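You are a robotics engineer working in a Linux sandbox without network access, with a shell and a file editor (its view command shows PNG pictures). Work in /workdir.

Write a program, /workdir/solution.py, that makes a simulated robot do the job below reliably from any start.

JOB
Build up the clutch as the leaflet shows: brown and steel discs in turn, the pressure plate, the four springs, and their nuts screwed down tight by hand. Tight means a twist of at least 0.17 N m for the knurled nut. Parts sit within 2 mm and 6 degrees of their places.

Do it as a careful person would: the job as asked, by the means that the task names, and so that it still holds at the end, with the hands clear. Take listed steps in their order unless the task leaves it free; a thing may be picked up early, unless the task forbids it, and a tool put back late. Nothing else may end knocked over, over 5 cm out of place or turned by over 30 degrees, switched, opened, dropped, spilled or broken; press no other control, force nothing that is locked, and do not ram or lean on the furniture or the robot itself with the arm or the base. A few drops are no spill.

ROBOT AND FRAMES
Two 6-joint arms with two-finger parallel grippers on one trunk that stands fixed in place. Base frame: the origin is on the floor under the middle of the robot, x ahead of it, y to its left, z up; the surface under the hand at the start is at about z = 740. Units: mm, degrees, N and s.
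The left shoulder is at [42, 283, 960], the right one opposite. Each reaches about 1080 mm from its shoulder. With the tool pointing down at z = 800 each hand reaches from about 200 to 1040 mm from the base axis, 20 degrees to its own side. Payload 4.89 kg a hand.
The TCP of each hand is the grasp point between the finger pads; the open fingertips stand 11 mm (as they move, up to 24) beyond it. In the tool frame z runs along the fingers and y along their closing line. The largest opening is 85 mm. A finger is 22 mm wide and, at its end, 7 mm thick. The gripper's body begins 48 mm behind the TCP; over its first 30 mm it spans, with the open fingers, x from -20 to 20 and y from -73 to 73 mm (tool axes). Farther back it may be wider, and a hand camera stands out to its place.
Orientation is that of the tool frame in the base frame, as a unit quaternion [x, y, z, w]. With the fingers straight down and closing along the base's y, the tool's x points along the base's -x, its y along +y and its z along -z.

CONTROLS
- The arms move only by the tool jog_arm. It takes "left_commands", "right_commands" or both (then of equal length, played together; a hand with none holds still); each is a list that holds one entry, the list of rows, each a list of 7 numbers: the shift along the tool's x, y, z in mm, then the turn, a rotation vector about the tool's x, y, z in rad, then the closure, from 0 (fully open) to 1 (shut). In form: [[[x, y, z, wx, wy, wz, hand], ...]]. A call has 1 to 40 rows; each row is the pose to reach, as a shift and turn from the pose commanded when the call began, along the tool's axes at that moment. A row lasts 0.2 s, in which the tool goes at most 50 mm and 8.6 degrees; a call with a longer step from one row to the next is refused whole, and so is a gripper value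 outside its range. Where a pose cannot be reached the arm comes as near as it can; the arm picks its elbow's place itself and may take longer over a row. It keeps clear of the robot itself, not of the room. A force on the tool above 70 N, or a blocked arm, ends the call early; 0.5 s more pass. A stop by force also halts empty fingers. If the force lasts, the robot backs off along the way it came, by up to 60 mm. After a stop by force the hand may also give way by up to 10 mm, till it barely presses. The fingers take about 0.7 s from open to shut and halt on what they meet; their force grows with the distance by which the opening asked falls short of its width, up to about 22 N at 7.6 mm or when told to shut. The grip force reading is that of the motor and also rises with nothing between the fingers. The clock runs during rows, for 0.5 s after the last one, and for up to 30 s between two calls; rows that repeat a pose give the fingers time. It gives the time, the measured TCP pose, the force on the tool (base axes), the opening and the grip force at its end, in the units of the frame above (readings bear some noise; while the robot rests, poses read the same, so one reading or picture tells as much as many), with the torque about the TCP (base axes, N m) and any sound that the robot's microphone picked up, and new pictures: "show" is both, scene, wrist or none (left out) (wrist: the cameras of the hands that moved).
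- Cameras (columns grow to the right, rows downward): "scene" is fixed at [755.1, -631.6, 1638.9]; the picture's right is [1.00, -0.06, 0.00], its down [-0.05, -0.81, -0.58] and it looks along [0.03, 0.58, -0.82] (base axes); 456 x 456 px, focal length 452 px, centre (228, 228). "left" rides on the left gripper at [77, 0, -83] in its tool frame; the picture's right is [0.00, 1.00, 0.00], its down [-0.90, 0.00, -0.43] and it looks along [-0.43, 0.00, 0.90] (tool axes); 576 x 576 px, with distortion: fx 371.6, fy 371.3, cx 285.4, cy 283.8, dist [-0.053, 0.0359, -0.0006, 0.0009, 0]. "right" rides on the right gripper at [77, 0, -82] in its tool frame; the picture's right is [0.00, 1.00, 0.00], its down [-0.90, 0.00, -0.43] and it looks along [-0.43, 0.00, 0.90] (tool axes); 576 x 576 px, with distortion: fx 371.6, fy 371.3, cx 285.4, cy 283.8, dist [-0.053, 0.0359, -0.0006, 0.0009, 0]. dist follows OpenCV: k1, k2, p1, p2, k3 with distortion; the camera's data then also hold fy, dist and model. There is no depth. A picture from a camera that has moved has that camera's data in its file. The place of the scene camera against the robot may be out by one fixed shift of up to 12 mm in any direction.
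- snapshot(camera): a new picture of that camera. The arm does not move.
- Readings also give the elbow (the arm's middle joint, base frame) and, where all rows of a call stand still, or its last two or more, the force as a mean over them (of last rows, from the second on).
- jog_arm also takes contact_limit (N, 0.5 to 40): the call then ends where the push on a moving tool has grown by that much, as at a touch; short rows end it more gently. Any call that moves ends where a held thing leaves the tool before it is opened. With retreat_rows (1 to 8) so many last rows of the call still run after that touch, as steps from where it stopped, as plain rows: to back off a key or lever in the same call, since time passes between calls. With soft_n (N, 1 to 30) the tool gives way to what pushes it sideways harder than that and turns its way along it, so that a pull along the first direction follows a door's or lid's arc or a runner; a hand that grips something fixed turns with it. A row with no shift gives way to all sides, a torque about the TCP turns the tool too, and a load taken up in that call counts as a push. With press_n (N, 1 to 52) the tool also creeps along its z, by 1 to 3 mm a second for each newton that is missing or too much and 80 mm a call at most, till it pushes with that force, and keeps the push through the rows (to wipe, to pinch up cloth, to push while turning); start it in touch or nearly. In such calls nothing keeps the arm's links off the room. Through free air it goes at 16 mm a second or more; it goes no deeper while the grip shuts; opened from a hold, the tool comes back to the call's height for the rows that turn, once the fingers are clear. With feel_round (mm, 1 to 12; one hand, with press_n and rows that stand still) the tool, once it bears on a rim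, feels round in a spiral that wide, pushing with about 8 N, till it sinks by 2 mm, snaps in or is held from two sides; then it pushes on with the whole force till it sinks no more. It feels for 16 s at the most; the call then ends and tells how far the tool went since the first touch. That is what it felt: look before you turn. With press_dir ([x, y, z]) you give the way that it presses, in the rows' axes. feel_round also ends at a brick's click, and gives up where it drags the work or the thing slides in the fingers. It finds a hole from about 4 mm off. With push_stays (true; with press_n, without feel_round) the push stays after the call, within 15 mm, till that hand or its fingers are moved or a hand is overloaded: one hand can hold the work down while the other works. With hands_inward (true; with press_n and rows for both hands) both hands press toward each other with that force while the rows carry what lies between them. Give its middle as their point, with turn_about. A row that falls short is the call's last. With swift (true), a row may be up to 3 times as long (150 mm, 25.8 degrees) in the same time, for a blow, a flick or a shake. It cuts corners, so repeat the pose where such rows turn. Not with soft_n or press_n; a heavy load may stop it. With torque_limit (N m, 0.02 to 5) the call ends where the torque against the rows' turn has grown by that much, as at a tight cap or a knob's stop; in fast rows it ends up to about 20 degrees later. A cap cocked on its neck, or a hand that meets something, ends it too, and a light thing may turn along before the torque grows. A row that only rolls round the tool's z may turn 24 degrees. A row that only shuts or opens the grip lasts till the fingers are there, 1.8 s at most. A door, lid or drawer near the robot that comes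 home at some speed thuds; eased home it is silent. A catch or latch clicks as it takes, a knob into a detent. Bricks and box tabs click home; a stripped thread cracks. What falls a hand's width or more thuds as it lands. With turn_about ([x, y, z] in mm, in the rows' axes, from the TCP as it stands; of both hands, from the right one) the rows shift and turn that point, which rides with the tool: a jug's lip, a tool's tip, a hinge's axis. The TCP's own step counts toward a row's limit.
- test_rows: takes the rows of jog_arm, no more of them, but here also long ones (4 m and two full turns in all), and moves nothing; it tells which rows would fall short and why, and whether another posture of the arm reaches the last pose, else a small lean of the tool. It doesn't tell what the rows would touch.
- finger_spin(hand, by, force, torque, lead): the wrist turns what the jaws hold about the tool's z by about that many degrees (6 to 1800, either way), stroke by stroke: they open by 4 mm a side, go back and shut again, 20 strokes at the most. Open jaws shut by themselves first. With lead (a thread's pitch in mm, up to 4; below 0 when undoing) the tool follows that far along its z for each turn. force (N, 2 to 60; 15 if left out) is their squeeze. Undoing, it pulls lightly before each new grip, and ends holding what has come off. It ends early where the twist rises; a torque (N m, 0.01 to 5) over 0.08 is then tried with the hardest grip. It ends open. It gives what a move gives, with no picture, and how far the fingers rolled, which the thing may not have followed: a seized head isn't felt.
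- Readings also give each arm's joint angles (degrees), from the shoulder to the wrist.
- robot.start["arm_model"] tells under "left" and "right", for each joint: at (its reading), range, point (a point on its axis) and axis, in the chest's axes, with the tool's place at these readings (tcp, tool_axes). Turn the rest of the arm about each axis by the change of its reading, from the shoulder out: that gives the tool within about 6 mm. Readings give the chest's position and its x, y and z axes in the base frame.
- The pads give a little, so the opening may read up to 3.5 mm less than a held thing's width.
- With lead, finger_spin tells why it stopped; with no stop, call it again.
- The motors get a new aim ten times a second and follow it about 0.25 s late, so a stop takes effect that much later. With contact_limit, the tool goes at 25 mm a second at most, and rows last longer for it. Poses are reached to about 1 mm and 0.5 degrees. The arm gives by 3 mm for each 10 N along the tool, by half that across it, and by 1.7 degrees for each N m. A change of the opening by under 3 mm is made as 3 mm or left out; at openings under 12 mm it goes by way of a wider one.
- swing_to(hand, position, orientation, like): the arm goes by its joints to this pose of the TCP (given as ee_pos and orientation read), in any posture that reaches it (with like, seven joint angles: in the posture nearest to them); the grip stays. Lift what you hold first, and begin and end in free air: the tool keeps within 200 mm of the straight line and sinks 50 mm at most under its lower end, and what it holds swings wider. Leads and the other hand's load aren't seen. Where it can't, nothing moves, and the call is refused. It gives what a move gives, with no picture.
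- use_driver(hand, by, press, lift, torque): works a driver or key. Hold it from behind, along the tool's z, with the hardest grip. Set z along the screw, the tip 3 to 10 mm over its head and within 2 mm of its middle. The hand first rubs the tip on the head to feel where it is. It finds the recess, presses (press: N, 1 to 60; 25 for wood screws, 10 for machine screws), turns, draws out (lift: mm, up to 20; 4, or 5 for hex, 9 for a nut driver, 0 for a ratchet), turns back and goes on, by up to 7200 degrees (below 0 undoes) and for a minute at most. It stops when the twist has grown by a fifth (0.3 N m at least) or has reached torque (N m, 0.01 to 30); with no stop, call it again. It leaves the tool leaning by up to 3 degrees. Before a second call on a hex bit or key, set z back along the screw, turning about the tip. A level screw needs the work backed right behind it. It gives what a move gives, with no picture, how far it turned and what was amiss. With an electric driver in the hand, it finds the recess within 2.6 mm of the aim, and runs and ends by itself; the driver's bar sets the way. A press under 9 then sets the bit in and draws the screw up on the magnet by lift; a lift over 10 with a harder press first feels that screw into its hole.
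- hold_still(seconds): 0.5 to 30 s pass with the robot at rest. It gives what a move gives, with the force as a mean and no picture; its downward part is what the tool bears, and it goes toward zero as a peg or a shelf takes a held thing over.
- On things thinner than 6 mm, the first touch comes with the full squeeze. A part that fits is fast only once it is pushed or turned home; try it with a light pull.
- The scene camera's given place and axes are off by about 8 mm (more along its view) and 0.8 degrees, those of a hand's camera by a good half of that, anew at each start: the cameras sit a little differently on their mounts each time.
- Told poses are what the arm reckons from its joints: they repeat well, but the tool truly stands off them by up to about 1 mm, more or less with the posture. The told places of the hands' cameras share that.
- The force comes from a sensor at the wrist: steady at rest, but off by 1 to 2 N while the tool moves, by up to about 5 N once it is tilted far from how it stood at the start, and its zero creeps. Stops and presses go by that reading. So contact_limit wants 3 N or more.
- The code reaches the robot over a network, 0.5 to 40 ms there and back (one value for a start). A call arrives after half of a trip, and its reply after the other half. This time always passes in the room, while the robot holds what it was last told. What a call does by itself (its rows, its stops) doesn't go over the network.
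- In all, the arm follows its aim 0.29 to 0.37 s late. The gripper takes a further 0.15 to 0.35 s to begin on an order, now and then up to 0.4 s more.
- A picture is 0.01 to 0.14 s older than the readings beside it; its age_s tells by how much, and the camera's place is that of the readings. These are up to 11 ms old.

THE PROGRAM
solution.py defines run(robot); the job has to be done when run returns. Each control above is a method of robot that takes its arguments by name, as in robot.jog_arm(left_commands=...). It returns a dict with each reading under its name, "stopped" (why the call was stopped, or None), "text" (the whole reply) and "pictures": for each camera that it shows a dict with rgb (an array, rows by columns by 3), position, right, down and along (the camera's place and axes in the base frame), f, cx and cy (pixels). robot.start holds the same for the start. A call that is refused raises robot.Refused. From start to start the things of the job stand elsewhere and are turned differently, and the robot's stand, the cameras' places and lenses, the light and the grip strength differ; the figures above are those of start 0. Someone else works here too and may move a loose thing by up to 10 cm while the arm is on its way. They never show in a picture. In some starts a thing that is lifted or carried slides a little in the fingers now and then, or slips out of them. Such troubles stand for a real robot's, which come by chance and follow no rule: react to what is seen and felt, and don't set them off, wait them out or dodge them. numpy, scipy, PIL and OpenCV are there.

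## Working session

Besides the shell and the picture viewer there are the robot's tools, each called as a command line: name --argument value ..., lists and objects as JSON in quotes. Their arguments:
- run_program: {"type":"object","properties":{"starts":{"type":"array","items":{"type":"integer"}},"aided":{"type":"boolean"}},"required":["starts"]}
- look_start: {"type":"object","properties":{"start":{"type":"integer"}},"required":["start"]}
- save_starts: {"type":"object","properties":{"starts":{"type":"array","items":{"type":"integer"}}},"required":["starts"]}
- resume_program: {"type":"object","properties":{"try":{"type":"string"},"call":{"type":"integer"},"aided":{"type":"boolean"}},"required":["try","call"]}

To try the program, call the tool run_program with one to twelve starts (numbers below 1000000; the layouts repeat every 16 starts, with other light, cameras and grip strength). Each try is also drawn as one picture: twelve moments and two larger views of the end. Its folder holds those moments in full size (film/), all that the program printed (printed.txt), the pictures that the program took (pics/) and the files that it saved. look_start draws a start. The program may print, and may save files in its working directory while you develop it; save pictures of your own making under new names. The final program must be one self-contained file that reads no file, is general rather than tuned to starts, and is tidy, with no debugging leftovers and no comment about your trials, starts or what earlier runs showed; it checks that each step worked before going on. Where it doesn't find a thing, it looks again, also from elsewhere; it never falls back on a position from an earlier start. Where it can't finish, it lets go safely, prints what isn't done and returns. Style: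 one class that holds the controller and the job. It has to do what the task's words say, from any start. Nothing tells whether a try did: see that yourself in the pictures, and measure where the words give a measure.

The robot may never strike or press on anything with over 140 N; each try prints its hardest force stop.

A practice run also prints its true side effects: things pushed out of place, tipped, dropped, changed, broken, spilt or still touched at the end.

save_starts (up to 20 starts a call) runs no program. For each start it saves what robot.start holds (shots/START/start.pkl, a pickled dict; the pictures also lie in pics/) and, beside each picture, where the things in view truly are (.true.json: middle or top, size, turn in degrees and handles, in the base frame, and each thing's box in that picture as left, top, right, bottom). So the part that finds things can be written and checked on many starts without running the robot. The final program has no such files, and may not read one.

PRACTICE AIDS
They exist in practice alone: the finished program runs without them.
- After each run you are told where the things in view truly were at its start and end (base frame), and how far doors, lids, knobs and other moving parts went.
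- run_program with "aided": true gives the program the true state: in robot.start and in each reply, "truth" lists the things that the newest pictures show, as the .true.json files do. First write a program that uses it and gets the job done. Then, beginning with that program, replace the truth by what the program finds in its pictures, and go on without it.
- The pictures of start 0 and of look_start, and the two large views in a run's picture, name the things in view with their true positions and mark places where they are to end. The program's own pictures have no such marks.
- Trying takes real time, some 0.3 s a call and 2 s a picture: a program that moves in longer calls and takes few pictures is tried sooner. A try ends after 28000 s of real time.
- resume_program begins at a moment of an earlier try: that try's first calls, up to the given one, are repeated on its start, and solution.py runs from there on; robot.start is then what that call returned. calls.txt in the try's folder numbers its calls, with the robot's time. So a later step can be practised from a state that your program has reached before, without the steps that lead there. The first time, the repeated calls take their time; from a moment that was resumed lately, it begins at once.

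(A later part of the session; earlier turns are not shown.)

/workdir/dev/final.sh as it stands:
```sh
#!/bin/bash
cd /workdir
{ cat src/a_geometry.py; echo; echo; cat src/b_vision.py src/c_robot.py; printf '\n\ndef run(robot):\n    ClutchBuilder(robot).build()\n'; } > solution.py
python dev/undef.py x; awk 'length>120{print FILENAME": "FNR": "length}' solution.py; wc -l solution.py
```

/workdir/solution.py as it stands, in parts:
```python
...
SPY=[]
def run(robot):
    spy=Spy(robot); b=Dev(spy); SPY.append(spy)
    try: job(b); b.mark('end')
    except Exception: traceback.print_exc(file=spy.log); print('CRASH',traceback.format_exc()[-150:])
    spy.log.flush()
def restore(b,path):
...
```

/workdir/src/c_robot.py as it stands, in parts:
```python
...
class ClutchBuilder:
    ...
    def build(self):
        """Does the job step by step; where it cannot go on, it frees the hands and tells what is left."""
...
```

run_program --starts '[5,9]' --aided true

```text
start 5: the program ran to its end; ended at 2563 s after 954 calls; force stops 0; side effects: none; picture: runs/026_start5/film.png
truly, at the start (base frame, mm): lined friction disc middle [758.0, 247.0, 754.0], turned -82.0 degrees; plain steel disc middle [758.0, 425.0, 753.0], turned -70.0 degrees; lined friction disc middle [936.0, -147.0, 754.0], turned -101.0 degrees; plain steel disc middle [936.0, 247.0, 753.0], turned -86.0 degrees; lined friction disc middle [936.0, 425.0, 754.0], turned -73.0 degrees; pressure plate middle [933.0, -377.0, 755.0], turned -177.0 degrees; coil spring middle [658.0, -47.0, 754.0], turned 135.0 degrees; coil spring middle [789.0, -190.0, 754.0], turned 87.0 degrees; coil spring middle [772.0, -280.0, 754.0], turned 56.0 degrees; coil spring middle [775.0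, -396.0, 754.0], turned -138.0 degrees; knurled nut middle [772.0, -100.0, 746.0], turned -137.0 degrees; knurled nut middle [740.0, -163.0, 746.0], turned 148.0 degrees; knurled nut middle [672.0, -307.0, 746.0], turned 118.0 degrees; knurled nut middle [707.0, -397.0, 746.0], turned 92.0 degrees
truly, at the end (base frame, mm): lined friction disc middle [880.0, 50.0, 793.0], turned -90.0 degrees; plain steel disc middle [880.0, 50.0, 796.0], turned -150.0 degrees; lined friction disc middle [880.0, 50.0, 798.0], turned 30.0 degrees; lined friction disc middle [880.0, 50.0, 788.0], turned -60.0 degrees; pressure plate middle [880.0, 50.0, 815.0], turned 180.0 degrees; coil spring middle [905.0, 26.0, 824.0], turned 12.0 degrees; coil spring middle [905.0, 74.0, 824.0], turned -121.0 degrees; coil spring middle [855.0, 26.0, 824.0], turned -54.0 degrees; coil spring middle [856.0, 74.0, 824.0], turned 107.0 degrees; knurled nut middle [905.0, 74.0, 844.0], turned -143.0 degrees; knurled nut middle [905.0, 25.0, 844.0], turned 155.0 degrees; knurled nut middle [855.0, 25.0, 844.0], turned 141.0 degrees; knurled nut middle [855.0, 74.0, 844.0], turned 135.0 degrees
Nut 1 is down and tight at 0.26 N m.
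Nut 2 is down and tight at 0.26 N m.
Nut 3 is down and tight at 0.26 N m.
Nut 4 is down and tight at 0.26 N m.
The clutch is built up.

start 9: the program ran to its end; ended at 2191 s after 833 calls; force stops 0; side effects: none; picture: runs/026_start9/film.png
truly, at the start (base frame, mm): lined friction disc middle [758.0, 297.0, 754.0], turned -82.0 degrees; plain steel disc middle [758.0, 475.0, 753.0], turned -70.0 degrees; lined friction disc middle [965.0, -94.0, 753.0], turned -99.0 degrees; plain steel disc middle [936.0, 297.0, 753.0], turned -86.0 degrees; lined friction disc middle [945.0, 477.0, 754.0], turned -75.0 degrees; pressure plate middle [989.0, -299.0, 755.0], turned -60.0 degrees; coil spring middle [802.0, 5.0, 754.0], turned 121.0 degrees; coil spring middle [821.0, -139.0, 754.0], turned -81.0 degrees; coil spring middle [781.0, -96.0, 754.0], turned 42.0 degrees; coil spring middle [773.0, -173.0, 754.0], turned 102.0 degrees; knurled nut middle [676.0, 9.0, 746.0], turned 80.0 degrees; knurled nut middle [733.0, -186.0, 746.0], turned -8.0 degrees; knurled nut middle [736.0, -276.0, 746.0], turned 52.0 degrees; knurled nut middle [663.0, -321.0, 746.0], turned 54.0 degrees
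truly, at the end (base frame, mm): lined friction disc middle [880.0, 100.0, 793.0], turned -90.0 degrees; plain steel disc middle [880.0, 100.0, 796.0], turned -149.0 degrees; lined friction disc middle [880.0, 100.0, 798.0], turned 0.0 degrees; lined friction disc middle [880.0, 99.0, 788.0], turned -90.0 degrees; pressure plate middle [881.0, 99.0, 815.0], turned -90.0 degrees; coil spring middle [905.0, 75.0, 824.0], turned 32.0 degrees; coil spring middle [856.0, 75.0, 824.0], turned -26.0 degrees; coil spring middle [905.0, 125.0, 824.0], turned 114.0 degrees; coil spring middle [855.0, 124.0, 824.0], turned 1.0 degrees; knurled nut middle [905.0, 124.0, 844.0], turned 18.0 degrees; knurled nut middle [905.0, 75.0, 844.0], turned -71.0 degrees; knurled nut middle [855.0, 75.0, 844.0], turned 79.0 degrees; knurled nut middle [855.0, 124.0, 844.0], turned -99.0 degrees
Nut 1 is down and tight at 0.26 N m.
Nut 2 is down and tight at 0.26 N m.
Nut 3 is down and tight at 0.26 N m.
Nut 4 is down and tight at 0.26 N m.
The clutch is built up.
```

```bash
cd /workdir && grep -c "meet the other arm" runs/026_start*/log.txt; bash dev/final.sh && cp solution.py dev/final_v2.py && sed -n 1,305p solution.py
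```

```text
runs/026_start5/log.txt:0
runs/026_start9/log.txt:0
unused {'run'}
1445 solution.py
"""Builds up the race clutch: five discs, the pressure plate, four springs and four nuts.

The left hand assembles; the right hand brings what the left cannot reach to a free place on the bench.
Lengths are in mm and angles in degrees. Poses are 4 x 4 matrices. A part's frame lies in the middle of
its underside, and the jig's frame on the bench under the middle of the basket, with z up.
"""
from types import SimpleNamespace

import cv2
import numpy as np
from numpy.linalg import inv, norm
from scipy.ndimage import gaussian_filter1d
from scipy.spatial.transform import Rotation

HANDS = ("left", "right")
DISCS = ("brown", "steel")
SMALL = ("spring", "nut")
STACK = ("brown", "steel", "brown", "steel", "brown")
COUNT = {"brown": 3, "steel": 2, "plate": 1, "spring": 4, "nut": 4}
NAMES = {"brown": "brown disc", "steel": "steel disc", "plate": "pressure plate", "spring": "spring", "nut": "nut"}

# The parts: outer radius, height, width between the pads, and how much wider the hand opens to come for them.
RADIUS = {"brown": 73.5, "steel": 67.0, "plate": 66.5, "spring": 10.0, "nut": 12.0}
HEIGHT = {"brown": 3.0, "steel": 2.0, "plate": 30.0, "spring": 28.0, "nut": 13.0}
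WIDTH = {"brown": 20.9, "steel": 17.1, "plate": 26.0, "spring": 20.0, "nut": 24.0}
ROOM = {"brown": 16.0, "steel": 16.0, "plate": 16.0, "spring": 10.0, "nut": 10.0}
WALL_MIDDLE = {"brown": 63.05, "steel": 58.45}
PLATE_FACE = 10.0

# The colour of a flat part's face, the radii between which it shows, and those between which it doesn't.
FACES = {"brown": ("brown", (56, 65), [(36, 46), (78, 86)]), "steel": ("steel", (56, 65), [(36, 46), (78, 86)]),
         "plate": ("dark", (14, 58), [(72, 84)])}

# The jig: heights over the bench, and the four posts.
RAIL_TOP, FLANGE, HUB_TOP, BASKET_TOP, POST_TOP, STUD_TOP = 12.0, 46.0, 64.0, 70.0, 94.0, 109.0
NUT_SEAT = 97.6
POSTS = 24.75 * np.array([[1, -1], [1, 1], [-1, -1], [-1, 1]])

# The map of the bench: x and y of its first cell, its number of cells and their size.
MAP_ORIGIN, MAP_SHAPE, CELL = np.array([440.0, -640.0]), (330, 700), 2.0

# Mixes of red, green and blue that are higher on the inner side of an edge than on its outer side.
ANY, LIGHT, DARK = np.zeros(3), np.ones(3) / 3, -np.ones(3) / 3
NOT_BENCH, COLOURED = np.array([1.3, 0.0, -0.7]), np.array([0.6, 0.0, -0.6])

DOWN = np.diag([-1.0, 1.0, -1.0])


# ---------------------------------------------------------------- geometry

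def turn(axis, angle):
    return Rotation.from_euler(axis, angle, degrees=True).as_matrix()


def frame(rotation=None, position=(0, 0, 0)):
    pose = np.eye(4)
    pose[:3, 3] = position
    if rotation is not None:
        pose[:3, :3] = rotation
    return pose


def apply(pose, points):
    return np.asarray(points, float) @ pose[:3, :3].T + pose[:3, 3]


def nudged(pose, change):
    """The pose after a shift and a rotation vector (rad) in its own axes."""
    return pose @ frame(cv2.Rodrigues(np.array(change[3:6], float))[0], change[:3])


def raised(pose, height):
    return frame(None, (0, 0, height)) @ pose


def wrap(angle, period=360.0):
    return (angle + period / 2) % period - period / 2


def yaw_of(pose):
    return np.degrees(np.arctan2(pose[1, 0], pose[0, 0]))


def tilt_of(pose):
    return np.degrees(np.arccos(min(1.0, abs(pose[2, 2]))))


def apart(first, second):
    return norm(first[:3, 3] - second[:3, 3])


def angle_between(first, second):
    return np.degrees(Rotation.from_matrix(first[:3, :3].T @ second[:3, :3]).magnitude())


def part(kind, pose, astray=False):
    """A loose part. One that is astray doesn't lie flat on the bench or its rails."""
    return SimpleNamespace(kind=kind, pose=pose, astray=astray)


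def upturned(kind, pose):
    """The pose of a part that fills the same room the other way up."""
    return pose @ frame(turn("x", 180), (0, 0, HEIGHT[kind]))


def span(kind, held):
    """The width between the pads of a part that has this pose in the tool frame."""
    return HEIGHT[kind] if kind in SMALL and abs(held[1, 2]) > 0.7 else WIDTH[kind]


def tool_frame(position, yaw=0.0, lean=0.0):
    """The tool pointing down, leaning about its closing line so that the fingers point away from the camera."""
    return frame(turn("z", yaw) @ turn("y", -lean) @ DOWN, position)


def fingertip(opening):
    """How far the fingertips stand beyond the TCP."""
    return np.sqrt(57.05 ** 2 - (opening / 2 - 5) ** 2) - 32.3


def box(xs, ys, zs):
    return np.array([(x, y, z) for x in xs for y in ys for z in zs], float)


def gripper_blocks(opening):
    """The corners of convex blocks that enclose the fingers and their links, in the tool frame."""
    half, tip = opening / 2, fingertip(opening)
    blocks = [box((-11, 11), (half, half + 7), (tip, tip - 38)),
              box((-8, 8), (half, half + 14), (tip - 10, tip - 38)),
              np.vstack([box((-14, 14), (half + 3, half + 21), (tip - 36,)), box((-20, 20), (4, 22), (-60,))]),
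              np.vstack([box((-14, 14), (half + 3, half + 36), (tip - 44,)), box((-14, 14), (20, 74), (-65,))])]
    return [block * (1, side, 1) for block in blocks for side in (-1, 1)]


def gripper_cloud(opening):
    """Points on the outside of the hand and its camera, in the tool frame."""
    half, tip = opening / 2, fingertip(opening)
    side = np.vstack([box(np.linspace(-11, 11, 5), (half, half + 7), (tip,)),
                      box((-11, 0, 11), (half, half + 7), (tip - 10, tip - 22)),
                      box((-8, 0, 8), (half + 14,), (tip - 10, tip - 22)),
                      box((-14, 0, 14), (half + 3, half + 21), (tip - 36,)),
                      box((-14, 0, 14), (half + 28, half + 36), (tip - 44,)),
                      box((-20, 0, 20), (0, 20, 40, 58, 73), (-48,)),
                      box((-42, 42), (0, 30), (-90, -140, -200)),
                      box((55, 77, 100), (0, 25), (-68,)), box((110,), (0, 25), (-85, -105))])
    return np.vstack([side, side * (1, -1, 1)])


def clearance(points, obstacles):
    """The least gap between points and upright cylinders given as rows of x, y, radius and top."""
    if not len(obstacles):
        return 100.0
    beside = norm(points[:, None, :2] - obstacles[:, :2], axis=2) - obstacles[:, 2]
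    return np.maximum(beside, 2 * (points[:, None, 2] - obstacles[:, 3])).min()


# ---------------------------------------------------------------- outlines
# An outline is an array with a row for each point on an edge: place, direction and colour mix.
# Seen from above, the inner side of an edge lies to the left of its direction.

def edge(points, directions, mix):
    return np.hstack([points, directions, np.tile(mix, (len(points), 1))])


def arc(radius, z, count, mix=ANY, centre=(0, 0), ends=(0, 360)):
    angle = np.radians(ends[0] + (np.arange(count) + 0.5) / count * (ends[1] - ends[0]))
    cos, sin = np.cos(angle), np.sin(angle)
    return edge(np.c_[centre[0] + radius * cos, centre[1] + radius * sin, np.full(count, z)],
                np.c_[-sin, cos, np.zeros(count)], mix)


def line(start, end, count, mix=ANY):
    start, end = np.array(start, float), np.array(end, float)
    return edge(np.linspace(start, end, count), np.tile((end - start) / norm(end - start), (count, 1)), mix)


def around(count, *edges, first=0.0):
    rows = np.vstack(edges)
    turns = [turn("z", first + 360 * i / count) for i in range(count)]
    return np.vstack([np.hstack([rows[:, :3] @ each.T, rows[:, 3:6] @ each.T, rows[:, 6:]]) for each in turns])


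def rim_points(kind):
    """Points round the underside and the top of a part."""
    return np.vstack([arc(RADIUS[kind], z, 16)[:, :3] for z in (0, HEIGHT[kind])])


def middle_of(kind, pose):
    return apply(pose, (0, 0, HEIGHT[kind] / 2))


def pad_outline(opening):
    half, tip = opening / 2, fingertip(opening)
    one = np.vstack([line((11, half + 1.48, tip - 5), (11, half + 1.48, tip - 35), 12, LIGHT),
                     line((11, half + 6.6, tip - 14), (11, half + 6.6, tip - 33), 8, DARK),
                     line((-10.9, half, tip - 5), (-10.9, half, tip - 35), 12),
                     line((-7, half, tip), (7, half, tip), 8),
                     line((11, half + 2.2, tip - 37.4), (11, half + 5.5, tip - 37.4), 3)])
    return np.vstack([one, one * (1, -1, 1, -1, 1, -1, 1, 1, 1)])


def side_lines(radius, low, high, count, eye, mix, centre=(0, 0)):
    """The two lines along which an upright cylinder ends as seen from the eye."""
    towards = eye[:2] - centre
    if norm(towards) < 1.2 * radius:
        return np.zeros((0, 9))
    middle, half = np.arctan2(towards[1], towards[0]), np.arccos(radius / norm(towards))
    lines = []
    for angle, ends in ((middle + half, (low, high)), (middle - half, (high, low))):
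        x, y = centre[0] + radius * np.cos(angle), centre[1] + radius * np.sin(angle)
        lines.append(line((x, y, ends[0]), (x, y, ends[1]), count, mix))
    return np.vstack(lines)


def small_outline(kind, eye):
    """The silhouette of a spring or a nut, and the nut's hole."""
    radius, inset = (9.65, 0.7) if kind == "spring" else (11.55, 0.0)
    height = HEIGHT[kind]
    rows = [side_lines(radius, 2, height - 2, int(height / 2), eye, COLOURED)]
    for z, outward in ((inset, -1), (height - inset, 1)):
        rim = arc(radius, z, 36, COLOURED)
        wall_shows = (rim[:, :2] * (eye[:2] - rim[:, :2])).sum(1) > 0
        face_shows = (eye[2] - z) * outward > 0
        rim[:, 3:6] *= 1 if eye[2] > z else -1
        rows.append(rim[wall_shows != face_shows])
    if kind == "nut" and eye[2] > height + 30:
        rows.append(arc(3.2, height, 12, DARK))
    return np.vstack(rows)


def in_jig(points):
    """Which points of the jig's frame lie inside the basket, the hub or the posts."""
    x, y, z = points[..., 0], points[..., 1], points[..., 2]
    radius, angle = np.hypot(x, y), np.arctan2(y, x) % (np.pi / 6) - np.pi / 12
    out, across = radius * np.cos(angle), np.abs(radius * np.sin(angle))
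    off_post = np.hypot(np.abs(x) - POSTS[0, 0], np.abs(y) - POSTS[0, 0])
    return ((radius < 65) & (z < FLANGE - 0.5) | (radius < 74) & (z < 37) | (radius < 80) & (z < 24)
            | (radius > 44) & (radius < 49) & (z < HUB_TOP - 0.5)
            | (radius > 49) & (out < 52.7) & (across < 6.5) & (z < HUB_TOP - 1)
            | (out > 68.5) & (out < 73.7) & (across < 12) & (z < BASKET_TOP - 1)
            | (off_post < 6.3) & (z < POST_TOP - 1) | (off_post < 3.2) & (z < STUD_TOP) | (radius < 7.5) & (z < 58))


def in_sight(points, eye, inside):
    """Which points have nothing of a solid between themselves and the eye."""
    ways = (eye - points) / norm(eye - points, axis=1)[:, None]
    return ~inside(points[:, None] + ways[:, None] * np.arange(2.0, 110, 1.5)[:, None]).any(1)


JIG_EDGES = np.vstack([
    arc(65.5, FLANGE, 60), arc(43.8, HUB_TOP, 72), arc(7.85, 58.8, 16),
    around(12, arc(48.1, HUB_TOP, 2, ends=(-6, 6)),
           line((68.7, 6.8, 54), (68.7, 6.8, 62), 3), line((68.7, -6.8, 54), (68.7, -6.8, 62), 3)),
    around(12, line((72.0, -6, BASKET_TOP), (72.0, 6, BASKET_TOP), 3),
           line((69.8, -6, BASKET_TOP), (69.8, 6, BASKET_TOP), 3), first=15),
    around(6, line((12.6, -5, 54.8), (12.6, 5, 54.8), 3)),
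    around(4, arc(6.0, POST_TOP, 14, centre=POSTS[1]), arc(7.0, 11.2, 14, centre=(75, 75)),
           line((85.2, -55, 10.0), (85.2, 55, 10.0), 10))])

PART_EDGES = {
    "brown": np.vstack([arc(53.75, 3, 72, -NOT_BENCH),
                        around(12, arc(66.95, 3, 3, NOT_BENCH, ends=(8, 22)),
                               line((73.5, -4, 3), (73.5, 4, 3), 3, NOT_BENCH),
                               line((69, -6.3, 3), (72, -6.3, 3), 2, NOT_BENCH),
                               line((72, 6.3, 3), (69, 6.3, 3), 2, NOT_BENCH))]),
    "steel": np.vstack([arc(67.0, 2, 72, NOT_BENCH),
                        around(12, arc(53.5, 2, 3, -NOT_BENCH, ends=(9, 21)),
                               line((49.9, -3.5, 2), (49.9, 3.5, 2), 3, -NOT_BENCH),
                               line((50.9, -5.85, 2), (51.9, -5.85, 2), 2, NOT_BENCH),
                               line((51.9, 5.85, 2), (50.9, 5.85, 2), 2, NOT_BENCH))]),
    "plate": np.vstack([arc(65.4, PLATE_FACE - 0.2, 60, LIGHT), arc(62.2, PLATE_FACE, 60, DARK),
                        around(4, arc(12.3, PLATE_FACE, 16, LIGHT, POSTS[1]),
                               arc(10.55, PLATE_FACE, 16, DARK, POSTS[1])),
                        arc(10.5, 30.1, 24, LIGHT), arc(3.8, 30.1, 12, DARK)])}

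RIMS = {"brown": np.vstack([arc(53.75, 3, 60, -NOT_BENCH), arc(66.95, 3, 60, NOT_BENCH)]),
        "steel": np.vstack([arc(52.0, 2, 60, -NOT_BENCH), arc(67.0, 2, 90, NOT_BENCH)]),
        "plate": PART_EDGES["plate"][:120]}

LINING = np.vstack([arc(66.9, 3, 90, COLOURED), arc(54.3, 3, 72, -COLOURED)])


def jig_outline(eye):
    posts = [side_lines(6.0, 72, 88, 4, eye, ANY, post) for post in POSTS]
    return np.vstack([JIG_EDGES[in_sight(JIG_EDGES[:, :3], eye, in_jig)], *posts])


def unsigned(rows):
    """The outline for a background that may be lighter or darker than the part."""
    return rows * (1, 1, 1, 1, 1, 1, 0, 0, 0)


def part_outline(kind, eye, over_bench=True):
    if kind in SMALL:
        return small_outline(kind, eye)
    rows = PART_EDGES[kind]
    if kind == "plate":
        return rows[in_sight(rows[:, :3], eye, lambda p: (norm(p[..., :2], axis=-1) < 12) & (p[..., 2] < 29.5))]
    return rows if over_bench or kind == "brown" else unsigned(rows)




# ---------------------------------------------------------------- pictures
```

```bash
cd /workdir && sed -n 305,752p solution.py
```

```text
def camera_frame(picture):
    left, _, right = np.linalg.svd(np.array([picture["right"], picture["down"], picture["along"]]).T)
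    return frame(left @ right, picture["position"])


def pixels(view, points):
    """Where points of the camera's frame show in the picture."""
    flat = points[..., :2] / np.maximum(points[..., 2:], 1.0)
    x, y = flat[..., 0], flat[..., 1]
    square = np.minimum(x * x + y * y, 1.5)
    k1, k2, p1, p2, k3 = view.dist
    gain = 1 + square * (k1 + square * (k2 + square * k3))
    return np.stack([x * gain + 2 * p1 * x * y + p2 * (square + 2 * x * x),
                     y * gain + 2 * p2 * x * y + p1 * (square + 2 * y * y)], -1) * view.focal + view.centre


def project(view, points):
    return pixels(view, apply(inv(view.camera), points))


def unproject(view, pixel, z):
    """The point at height z that shows at this pixel."""
    matrix = np.array([[view.focal[0], 0, view.centre[0]], [0, view.focal[1], view.centre[1]], [0, 0, 1]])
    flat = cv2.undistortPoints(np.array(pixel, float).reshape(1, 1, 2), matrix, view.dist)[0, 0]
    way = view.camera[:3, :3] @ (*flat, 1)
    return view.camera[:3, 3] + way * (z - view.camera[2, 3]) / min(way[2], -1e-3)


def sample(layer, spots):
    spots = np.atleast_3d(spots).astype(np.float32) if spots.ndim == 3 else spots[None].astype(np.float32)
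    return cv2.remap(layer, spots[..., 0], spots[..., 1], cv2.INTER_LINEAR)


def hull_mask(view, spots):
    mask = np.zeros(view.image.shape[:2], np.uint8)
    corners = cv2.convexHull(np.round(np.clip(spots, -2000, 2000) * 8).astype(np.int32))
    return cv2.fillConvexPoly(mask, corners, 1, shift=3)


def make_view(picture, tool, opening, mount, balance):
    """A hand camera's picture, freed of its colour cast and sorted into colours."""
    view = SimpleNamespace(image=(picture["rgb"] * balance).astype(np.float32), tool=tool, camera=tool @ mount,
                           opening=opening, focal=np.array([picture["f"], picture.get("fy", picture["f"])]),
                           centre=np.array([picture["cx"], picture["cy"]]),
                           dist=np.array(picture.get("dist", np.zeros(5)), float))
    blocks = gripper_blocks(opening) + [box((-20, 17), (-40, 40), (-48, -65))]
    gripper = np.max([hull_mask(view, pixels(view, apply(inv(mount), block))) for block in blocks], axis=0)
    view.free = 1 - cv2.dilate(gripper, np.ones((7, 7), np.uint8)).astype(np.float32)
    view.free[:3] = view.free[-3:] = view.free[:, :3] = view.free[:, -3:] = 0
    smooth = cv2.GaussianBlur(view.image, (0, 0), 1.0).transpose(2, 0, 1)
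    yellow = (smooth[1] - smooth[2]) / np.maximum(smooth[0] - smooth[2], 1)
    red, green, blue = np.log(smooth + 6)
    warm, light = red - blue, (red + green + blue) / 3
    bench = (warm < -0.12) & (view.free > 0)
    light -= np.median(light[bench] if bench.sum() > 5000 else light)
    colours = {"bench": bench & (light > -0.6),
               "dark": (light < -0.42) & (warm > -0.2) & (warm < 0.25),
               "steel": (light > -0.42) & (warm > -0.12) & (warm < 0.18),
               "brown": (warm > 0.18) & (warm < 0.9) & (red - green > 0.06),
               "spring": (green - blue > 0.3) & (yellow > 0.66),
               "nut": ((warm > 0.8) | (warm > 0.18) & (light > 0.3)) & (yellow < 0.62)}
    view.colour = {name: layer * view.free for name, layer in colours.items()}
    return view


def find_edges(view, spots, normals, mixes, reach):
    """How far along its normal an edge lies from each spot, and whether there is one."""
    steps = np.arange(-reach - 2, reach + 2.01, 0.5)
    across = spots[:, None] + steps[:, None] * normals[:, None]
    along = (normals[:, ::-1] * (1, -1))[:, None]
    profile = sum(sample(view.image, across + k * along) for k in (-1, 0, 1)) / 3
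    slope = 2 * gaussian_filter1d(profile, 1.5, axis=1, order=1, mode="nearest")
    strength = np.where(mixes.any(1)[:, None], np.einsum("nsc,nc->ns", slope, mixes), np.sqrt((slope ** 2).mean(2)))
    inner, offsets = strength[:, 1:-1], steps[1:-1]
    peaks = (inner >= strength[:, :-2]) & (inner > strength[:, 2:]) & (inner > 2.5) & (np.abs(offsets) <= reach)
    merit = peaks * np.sqrt(np.abs(inner)) * np.exp(-(offsets / reach) ** 2)
    rows, best = np.arange(len(spots)), merit.argmax(1)
    before, top, after = (strength[rows, best + k] for k in range(3))
    return offsets[best] + 0.25 * (before - after) / np.minimum(before - 2 * top + after, -1e-6), peaks.any(1)


def lay_over(view, rows, seen_at, masked=True):
    """The outline's rows that show in the picture, with their pixels and their normals there."""
    spots = pixels(view, apply(seen_at, rows[:, :3]))
    ways = pixels(view, apply(seen_at, rows[:, :3] + 0.5 * rows[:, 3:6])) - spots
    lengths = norm(ways, axis=1)
    shown = lengths > 0.15
    if masked and len(rows):
        shown &= sample(view.free, spots)[0] > 0.99
    return rows[shown], spots[shown], ways[shown, ::-1] * (1, -1) / lengths[shown, None]


def fit(terms, spread, reaches):
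    """Finds the unknowns that lay outlines on the edges of pictures.

    A term is a view, a function from the eye to an outline, a function from the unknowns to the outline's
    pose before the camera, and whether the gripper may hide it. The unknowns are near zero, within their
    spread. Returns them, the share of the points that lie on an edge, and the number of points in view.
    """
    spread = np.maximum(np.array(spread, float), 1e-6)
    unknowns, share, count = np.zeros(len(spread)), 0.0, 0
    for reach in reaches:
        misses, slopes, count = [], [], 0
        for view, outline, seen_at, masked in terms:
            pose = seen_at(unknowns)
            rows, spots, normals = lay_over(view, outline(inv(pose)[:3, 3]), pose, masked)
            count += len(rows)
            if len(rows):
                offsets, found = find_edges(view, spots, normals, rows[:, 6:], reach)
                moved = [pixels(view, apply(seen_at(unknowns + step), rows[found, :3])) - spots[found]
                         for step in 1e-4 * np.eye(len(spread))]
                slopes.append(1e4 * np.einsum("knc,nc->nk", moved, normals[found]))
                misses.append(offsets[found])
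        if count < 8:
            return unknowns, 0.0, count
        misses, slopes, change = np.concatenate(misses), np.vstack(slopes), np.zeros(len(spread))
        for _ in range(6):
            weights = 1 / (1 + ((slopes @ change - misses) / (reach / 4)) ** 2)
            change = np.linalg.solve(slopes.T @ (slopes * weights[:, None]) + np.diag(spread ** -2),
                                     slopes.T @ (weights * misses) - unknowns / spread ** 2)
        unknowns = unknowns + change
        share = (np.abs(slopes @ change - misses) < 1.0).sum() / count
    return unknowns, share, count


def fit_pose(views, outline, guess, spread, reaches, masked=True):
    """The pose near the guess at which an outline fits these views, and the share of it that fits."""
    terms = [(view, outline, lambda x, back=inv(view.camera): back @ nudged(guess, x), masked) for view in views]
    change, share, count = fit(terms, spread, reaches)
    return nudged(guess, change), share * min(1.0, count / 20)


def map_points(z):
    cells = np.stack(np.meshgrid(*map(np.arange, MAP_SHAPE), indexing="ij"), -1)
    return np.dstack([MAP_ORIGIN + CELL * cells, np.full(MAP_SHAPE, z)])


def ring_mean(layer, seen, inner, outer, cell=CELL):
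    """The mean of a map's seen cells in a ring about each cell, and the share of the ring that was seen."""
    cells = np.arange(-int(outer / cell), int(outer / cell) + 1) * cell
    radius = np.hypot(*np.meshgrid(cells, cells))
    kernel = ((radius >= inner) & (radius <= outer)).astype(np.float32)
    total, share = (cv2.filter2D(each, -1, kernel / kernel.sum(), borderType=cv2.BORDER_CONSTANT)
                    for each in (layer, seen))
    return total / np.maximum(share, 0.05), share


def ring_score(layer, seen, body, voids, cell=CELL):
    """How well a map's layer fills one ring about each cell and is missing from others."""
    score, share = ring_mean(layer, seen, *body, cell)
    return (score - sum(ring_mean(layer, seen, *void, cell)[0] for void in voids)) * (share >= 0.55)


def round_things(view, z, least, colour, body, voids):
    """The places at height z about which a colour fills one ring and is missing from others."""
    points = map_points(z)
    spots = project(view, points)
    score = ring_score(sample(view.colour[colour], spots), sample(view.free, spots), body, voids)
    places = []
    while score.max() > least:
        places.append(points[np.unravel_index(score.argmax(), MAP_SHAPE)])
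        score[norm(points - places[-1], axis=2) < 55] = 0
    return places


def best_yaw(view, kind, pose):
    """The pose turned about its axis so that tabs, teeth or holes lie where the picture shows them."""
    period, radii, z = {"brown": (30, (69.5, 71, 72), 3), "steel": (30, (50.7, 51.5, 52.3), 2),
                        "plate": (90, (24, 33, 35, 37, 46), PLATE_FACE)}[kind]
    points = np.array([arc(radius, z, 360)[:, :3] for radius in radii])
    spots = project(view, apply(pose, points))
    seen = sample(view.free, spots) > 0.99
    value = sample(view.image, spots) @ (LIGHT if kind == "plate" else NOT_BENCH)
    if not seen.any():
        return pose
    value = np.clip(value, *np.percentile(value[seen], (10, 90)))
    wave = ((value - value[seen].mean()) * seen) @ np.exp(2j * np.pi * (np.arange(360) + 0.5) / period)
    return pose @ frame(turn("z", np.angle(wave.sum()) * period / (2 * np.pi) - (45 if kind == "plate" else 0)))


def fit_large(view, kind, guess, leeway=10.0):
    """The pose of a disc or the plate that lies within the leeway of the guess, turned any way."""
    scale = view.focal[0] / apart(view.camera, guess)
    reaches = np.maximum(3, scale * leeway * np.array([1, 0.8, 0.6, 0.45, 0.3]))
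    pose, _ = fit_pose([view], lambda eye: RIMS[kind], guess, (10, 10, 2, 0.04, 0.04, 0), reaches)
    return fit_pose([view], lambda eye: part_outline(kind, eye), best_yaw(view, kind, pose),
                    (5, 5, 5, 0.1, 0.1, 0.1), (6, 5, 4, 3, 2, 2))


def find_large(view, kind, bench):
    """The poses of the discs of one kind, or of the plate, that lie on the bench or its rails."""
    if kind == "plate":
        places, z = round_things(view, bench + PLATE_FACE, 0.55, *FACES[kind]), bench
    else:
        places, z = round_things(view, bench + 11, 0.35, *FACES[kind]), bench + 9
    fits = [fit_large(view, kind, frame(None, (*place[:2], z))) for place in places]
    return [pose for pose, share in fits if share > 0.6 and abs(pose[2, 3] - z) < 25]


def face_layers(view, kind, known):
    """Where a view shows the face of a flat part and where it could, leaving out the discs at known poses."""
    free, layer = view.free.copy(), view.colour[FACES[kind][0]]
    for pose in known:
        rims = [project(view, apply(pose, arc(radius, HEIGHT[kind], 36)[:, :3])) for radius in (69, 51)]
        cv2.fillPoly(free, np.int32(np.clip(rims, -2000, 2000)), 0)
    if kind == "steel":
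        slope = np.hypot(*np.gradient(np.log(cv2.GaussianBlur(view.image.mean(2), (0, 0), 1.2) + 6)))
        layer = layer * (slope < 0.004 + 1.5 * np.median(slope))
    return np.dstack([layer * free, free]).astype(np.float32)


def find_astray(views, kind, place, known):
    """The pose of a flat part that lies at any slant near a place on the bench and is not a known one, or None."""
    cell = 4.0
    steps = np.arange(-50, 51) * cell
    grid = box(steps, steps, (0,)).reshape(len(steps), len(steps), 3)
    layers = [face_layers(view, kind, known) for view in views]
    slants = [turn("z", yaw) @ turn("y", tilt) for tilt in range(0, 73, 12)
              for yaw in np.linspace(0, 360, 1 + int(30 * np.sin(np.radians(tilt))), endpoint=False)]
    guesses = []
    for slant in slants:
        for height in range(0, 161, 14):
            points = apply(frame(slant, place + (0, 0, 50)) @ frame(None, (0, 0, height - 56)), grid)
            shown = np.mean([sample(layer, project(view, points)) for view, layer in zip(views, layers)], axis=0)
            score = ring_score(shown[..., 0], shown[..., 1], *FACES[kind][1:], cell)
            score *= np.abs(points[..., 2] - place[2] - 50) < 70
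            guesses.append((score.max(), frame(slant, points[np.unravel_index(score.argmax(), score.shape)])))
    fits = []
    for score, guess in sorted(guesses, key=lambda each: -each[0])[:8]:
        pose, _ = fit_pose(views, lambda eye: unsigned(RIMS[kind]), guess @ frame(None, (0, 0, -RIMS[kind][0, 2])),
                           (10, 10, 10, 0.2, 0.2, 0), (12, 9, 7, 5, 4, 3))
        if score > 0.33 and all(apart(pose, other) > 8 for other in known):
            fits += [fit_pose(views, lambda eye: part_outline(kind, eye, False), best_yaw(view, kind, pose),
                              (5, 5, 5, 0.1, 0.1, 0.1), (5, 4, 3, 2, 2)) for view in views]
    pose, share = max(fits, key=lambda each: each[1], default=(None, 0))
    return pose if share > 0.55 else None


def small_hull(view, kind, pose):
    return hull_mask(view, project(view, apply(pose, rim_points(kind))))


def without(view, things):
    """The view with what these springs or nuts cover marked as unseen."""
    free = view.free.copy()
    for thing in things:
        free[cv2.dilate(small_hull(view, thing.kind, thing.pose), np.ones((5, 5), np.uint8)) > 0] = 0
    colour = {name: layer * free for name, layer in view.colour.items()}
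    return SimpleNamespace(**{**vars(view), "free": free, "colour": colour})


def fit_blob(view, kind, floor, spots):
    """The pose of the spring or nut that fills the hull of these pixels, or None."""
    def overlap(pose):
        hull = small_hull(view, kind, pose) * (view.free > 0)
        return (hull & blob).sum() / (hull | blob).sum()

    blob = cv2.dilate(hull_mask(view, spots), np.ones((3, 3), np.uint8)) * (view.free > 0)
    pixel, to_foot = np.argwhere(blob).mean(0)[::-1], frame(None, (0, 0, -HEIGHT[kind] / 2))
    standing = frame(None, unproject(view, pixel, floor + HEIGHT[kind] / 2)) @ to_foot
    lying = max((frame(turn("z", yaw) @ turn("y", 90), unproject(view, pixel, floor + RADIUS[kind])) @ to_foot
                 for yaw in range(0, 180, 15)), key=overlap)
    if max(overlap(standing), overlap(lying)) < 0.55:
        return None
    fits = [fit_pose([view], lambda eye: small_outline(kind, eye), guess, spread, (6, 4, 3, 2))
            for guess, spread in ((standing, (5, 5, 0.05, 0, 0, 0)), (lying, (0.05, 5, 5, 0.2, 0, 0)))]
    pose, _ = max(fits, key=lambda each: overlap(each[0]) + 0.5 * each[1] + (0.1 if each is fits[0] else 0))
    return pose if overlap(pose) > 0.7 else None


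def find_small(view, kind, floor):
    """The poses of the springs or nuts that stand or lie at the height of the floor, singly or two together."""
    layer = cv2.morphologyEx((view.colour[kind] > 0).astype(np.uint8), cv2.MORPH_CLOSE, np.ones((3, 3), np.uint8))
    contours = cv2.findContours(layer, cv2.RETR_EXTERNAL, cv2.CHAIN_APPROX_NONE)[0]
    poses = []
    for spots in (contour[:, 0] for contour in contours if len(contour) >= 20):
        offsets = spots - spots.mean(0)
        side = offsets @ np.linalg.eigh(offsets.T @ offsets)[1][:, 1] > 0
        for pieces in ([spots], [spots[side], spots[~side]]):
            fits = [fit_blob(view, kind, floor, piece) for piece in pieces]
            if all(pose is not None for pose in fits):
                poses += fits
                break
    return poses


def find_mount(view, told):
    """Where the camera sits in the tool frame, from the open finger pads in its picture."""
    rows = pad_outline(view.opening)
    _, _, normals = lay_over(view, rows, inv(told), masked=False)
    grey = cv2.GaussianBlur(view.image.mean(2), (0, 0), 2.0)
    slopes = [cv2.Sobel(grey, -1, dx, 1 - dx) for dx in (1, 0)]
    steps = np.arange(-12, 12.1, 0.8)
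    shifts = box(steps, steps, steps)
    spots = pixels(view, apply(inv(told), rows[:, :3]) - shifts[:, None])
    across = sum(sample(slope, spots) * normals[:, axis] for axis, slope in enumerate(slopes))
    sign = rows[:, 6:].sum(1)
    merit = np.clip(np.where(sign == 0, np.abs(across), across * sign), -80, 80).sum(1)
    guess = told @ frame(None, shifts[merit.argmax()])
    change, share, _ = fit([(view, lambda eye: rows, lambda x: inv(nudged(guess, x)), False)],
                           (5, 5, 5, 0.02, 0.02, 0.02), (5, 4, 3, 2, 2))
    return nudged(guess, change), share


def find_balance(view, mount):
    """The gains of red, green and blue that make the light sides of the fingers grey."""
    half, tip = view.opening / 2, fingertip(view.opening)
    side = box((11,), half + np.linspace(2.5, 5.5, 5), tip - np.linspace(4, 34, 30))
    white = np.median(sample(view.image, pixels(view, apply(inv(mount), np.vstack([side, side * (1, -1, 1)]))))[0], 0)
    return white.mean() / np.maximum(white, 1)


def find_jig(view, bench):
    """The places where the basket may stand, the likeliest first."""
    places = round_things(view, bench + 55, 0.45, "steel", (0, 62), [(98, 112)])
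    sides = [project(view, place + arc(125, -55, 36)[:, :3]) for place in places]
    return [frame(None, (*place[:2], bench)) for place, spots in zip(places, sides)
            if sample(view.colour["bench"], spots).sum() > 0.7 * sample(view.free, spots).sum()]


def fit_jig(view, guess):
    """The jig's pose from a picture taken above it, given its place within two centimetres."""
    shifts = box(np.arange(-20, 20.1, 0.8), np.arange(-20, 20.1, 0.8), (0,))
    grey = cv2.GaussianBlur(view.image.mean(2), (0, 0), 1.0)
    merit = sum(weight * sample(grey, project(view, apply(guess, arc(radius, z, 24)[:, :3] + shifts[:, None]))).mean(1)
                for weight, radius, z in ((1, 5, 59), (-1.5, 10, 56), (0.5, 20, 50)))
    centred = guess @ frame(None, shifts[merit.argmax()])
    fits = [fit_pose([view], jig_outline, centred @ frame(turn("z", yaw)), (2, 2, 1, 0, 0, 0.05), (5, 3, 2))
            for yaw in range(-45, 45, 5)]
    return fit_pose([view], jig_outline, max(fits, key=lambda each: each[1])[0], (2, 2, 2, 0, 0, 0.05), (4, 3, 2, 2))


def calibrate(views, mount, jig):
    """Refines the camera's mount and the jig's pose, and finds how far the fingers stand off the told TCP."""
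    def offset(x):
        return frame(None, (x[6], x[7], 0))

    def placed(x):
        return nudged(jig, (*x[8:11], 0, 0, x[11]))

    terms = [(view, jig_outline, lambda x, tool=view.tool: inv(tool @ offset(x) @ nudged(mount, x)) @ placed(x), True)
             for view in views]
    terms += [(view, lambda eye, view=view: pad_outline(view.opening), lambda x: inv(nudged(mount, x)), False)
              for view in views]
    found, share, _ = fit(terms, (2, 2, 2, 0.01, 0.01, 0.01, 1, 1, 3, 3, 3, 0.02), (6, 5, 4, 3, 2, 2))
    return nudged(mount, found), offset(found), placed(found), share


def colour_share(view, colour, points):
    """The share of these points at which a colour shows, of those that are in view; a half if none is."""
    spots = project(view, points)
    return (sample(view.colour[colour], spots).sum() + 0.5) / (sample(view.free, spots).sum() + 1)


def behind_posts(view, jig, pose):
    """Whether a place shows in the picture where the basket's posts do."""
    way = apply(inv(jig), np.linspace(pose[:3, 3], view.camera[:3, 3], 80))
    return bool(((norm(way[:, :2], axis=1) < 60) & (way[:, 2] < STUD_TOP + 10)).any())


def same_way_up(thing, known):
    """A nut that is seen anew, with its top to the side where it is known to be; pictures don't tell that."""
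    for other in known:
        if (thing.kind == other.kind == "nut" and thing.pose[:3, 2] @ other.pose[:3, 2] < -0.5
                and norm(middle_of("nut", thing.pose) - middle_of("nut", other.pose)) < 22):
            return part("nut", upturned("nut", thing.pose))
    return thing


def outdated(thing, view, seen):
    """Whether a view shows a known thing anew, or the bare bench in its place."""
    if any(other.kind == thing.kind and apart(other.pose, thing.pose) < 1.5 * RADIUS[thing.kind] for other in seen):
        return True
    body = arc(WALL_MIDDLE.get(thing.kind, RADIUS[thing.kind] / 2), 2, 24)[:, :3]
    return colour_share(view, "bench", apply(thing.pose, body)) > 0.7


def fit_closer(view, thing, far_view):
    """The pose of a thing from close by, or None. A small one may stand higher than the far view took it to."""
    kind, guesses = thing.kind, [thing.pose]
    spread = (2, 2, 1, 0.01, 0.01, 0.03)
    if kind in SMALL:
        spread = (2, 2, 0.05, 0, 0, 0) if tilt_of(thing.pose) < 45 else (0.05, 2, 2, 0.1, 0, 0)
        if far_view:
            way = far_view.camera[:3, 3] - thing.pose[:3, 3]
            guesses.append(frame(None, way * (RAIL_TOP - 1) / way[2]) @ thing.pose)
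    fits = [fit_pose([view], lambda eye: part_outline(kind, eye, far_view is not None), guess, spread, (8, 5, 3, 2))
            for guess in guesses]
    pose, share = max(fits, key=lambda each: each[1] + (0.15 if each is fits[0] else 0))
    return pose if share > (0.5 if tilt_of(pose) < 45 else 0.38) else None


def fit_held(view, kind, held, slack):
    """The pose in the tool frame of a held part that may have slid or drooped, and the share of it that fits.

    The pads fix it along the closing line; slack is how far it may be off in the ways that gravity doesn't move it.
    """
    grip = frame(None, (0, 0, fingertip(WIDTH[kind]) - 4))
    before = inv(view.camera) @ view.tool
    if kind in DISCS:
        spread = (slack, slack, 1.5, 0.05, 0.02, slack / 60)
        starts = [(0, 0, 0, np.radians(droop) * np.sign(held[1, 3]), 0, 0) for droop in (0, 3, 6, 9, 12, 15, -3)]
    else:
        spread = (slack, slack, 2, slack / 40, 0.05, 0.1 if kind == "plate" else 0)
        starts = [(0, 0, drop, 0, 0, 0) for drop in (0, 3, 6, 9, 12, 15)]

    fits = []
    for start in starts + [(shift, 0, 0, 0, 0, 0) for shift in (-8, -4, 4, 8)]:
        def pose(x, start=start):
            return nudged(grip, np.add(x, start)) @ inv(grip) @ held

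        term = view, lambda eye: part_outline(kind, eye, False), lambda x: before @ pose(x), kind not in SMALL
        change, share, _ = fit([term], spread, (6, 4, 3, 2, 2))
        fits.append((pose(change), share))
    return max(fits, key=lambda each: each[1] + (0.03 if each is fits[0] else 0))


def find_in_basket(view, kind, jig, seat):
    """The pose of a disc or the plate that lies in or on the basket, or None. Its seat is that high."""
    eye = apply(inv(jig), view.camera[:3, 3])
    if kind == "brown":
        def lining(pose):
            shown = LINING[in_sight(apply(inv(jig) @ pose, LINING[:, :3]), eye, in_jig)]
            return fit_pose([view], lambda eye: shown, pose, (4, 4, 6, 0.08, 0.08, 0), (10, 8, 6, 4, 3, 2))

        fits = [lining(raised(jig, height)) for height in (seat, (seat + BASKET_TOP) / 2, BASKET_TOP)]
        pose, share = lining(max(fits, key=lambda each: each[1])[0])
        if share > 0.5 and pose[2, 3] < jig[2, 3] + HUB_TOP:
            return pose
    places = [(0, 0, height) for height in (seat + 4, HUB_TOP, BASKET_TOP, 82, POST_TOP, STUD_TOP)]
    places += [*arc(8, BASKET_TOP - 2, 8)[:, :3]]
    fits = [fit_large(view, kind, jig @ frame(None, place), 6) for place in places]
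    pose, share = max(fits, key=lambda each: each[1])
    if share > 0.6:
        return pose
    ring = np.vstack([arc(radius, seat, 120)[:, :3] for radius in range(56, 67, 2)])
    covered = colour_share(view, "brown", apply(jig, ring[in_sight(ring, eye, in_jig)])) < 0.02
    return raised(jig, seat) if kind == "steel" and covered else None


def height_on_post(view, kind, foot, heights):
    """How high over the foot of a post a spring or a nut sits on it, or None if none does."""
    fits = [fit_pose([view], lambda eye: small_outline(kind, eye), raised(foot, height),
                     (0.3, 0.3, 4, 0, 0, 0), (8, 6, 4, 3, 2), masked=False) for height in heights]
    pose, share = max(fits, key=lambda each: each[1])
    top = apply(pose, arc(RADIUS[kind] - 2, HEIGHT[kind] - 1, 24)[:, :3])
    return pose[2, 3] - foot[2, 3] if share > 0.4 and colour_share(view, kind, top) > 0.5 else None
```

```bash
cd /workdir && cat > dev/final.sh <<'EOF'
#!/bin/bash
cd /workdir
{ cat src/a_geometry.py; echo; echo; cat src/b_vision.py src/c_robot.py; printf '\n\ndef run(robot):\n    ClutchBuilder(robot).build()\n'; } | python -c "import re,sys; sys.stdout.write(re.sub(r'\n{4,}','\n\n\n',sys.stdin.read()))" > solution.py
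python dev/undef.py x; awk 'length>120{print FILENAME": "FNR": "length}' solution.py; wc -l solution.py
EOF
bash dev/final.sh && cp solution.py dev/final_v2.py && python -c "import ast;ast.parse(open('solution.py').read())" && grep -n "open(\|truth\|pickle\|imwrite\|TODO" solution.py; tail -8 solution.py; md5sum solution.py
```

```text
unused {'run'}
1443 solution.py
                break
        else:
            print("The clutch is built up.")
        self.stand_clear()


def run(robot):
    ClutchBuilder(robot).build()
303589a0a07664f290ec606bcd803c8d  solution.py
```

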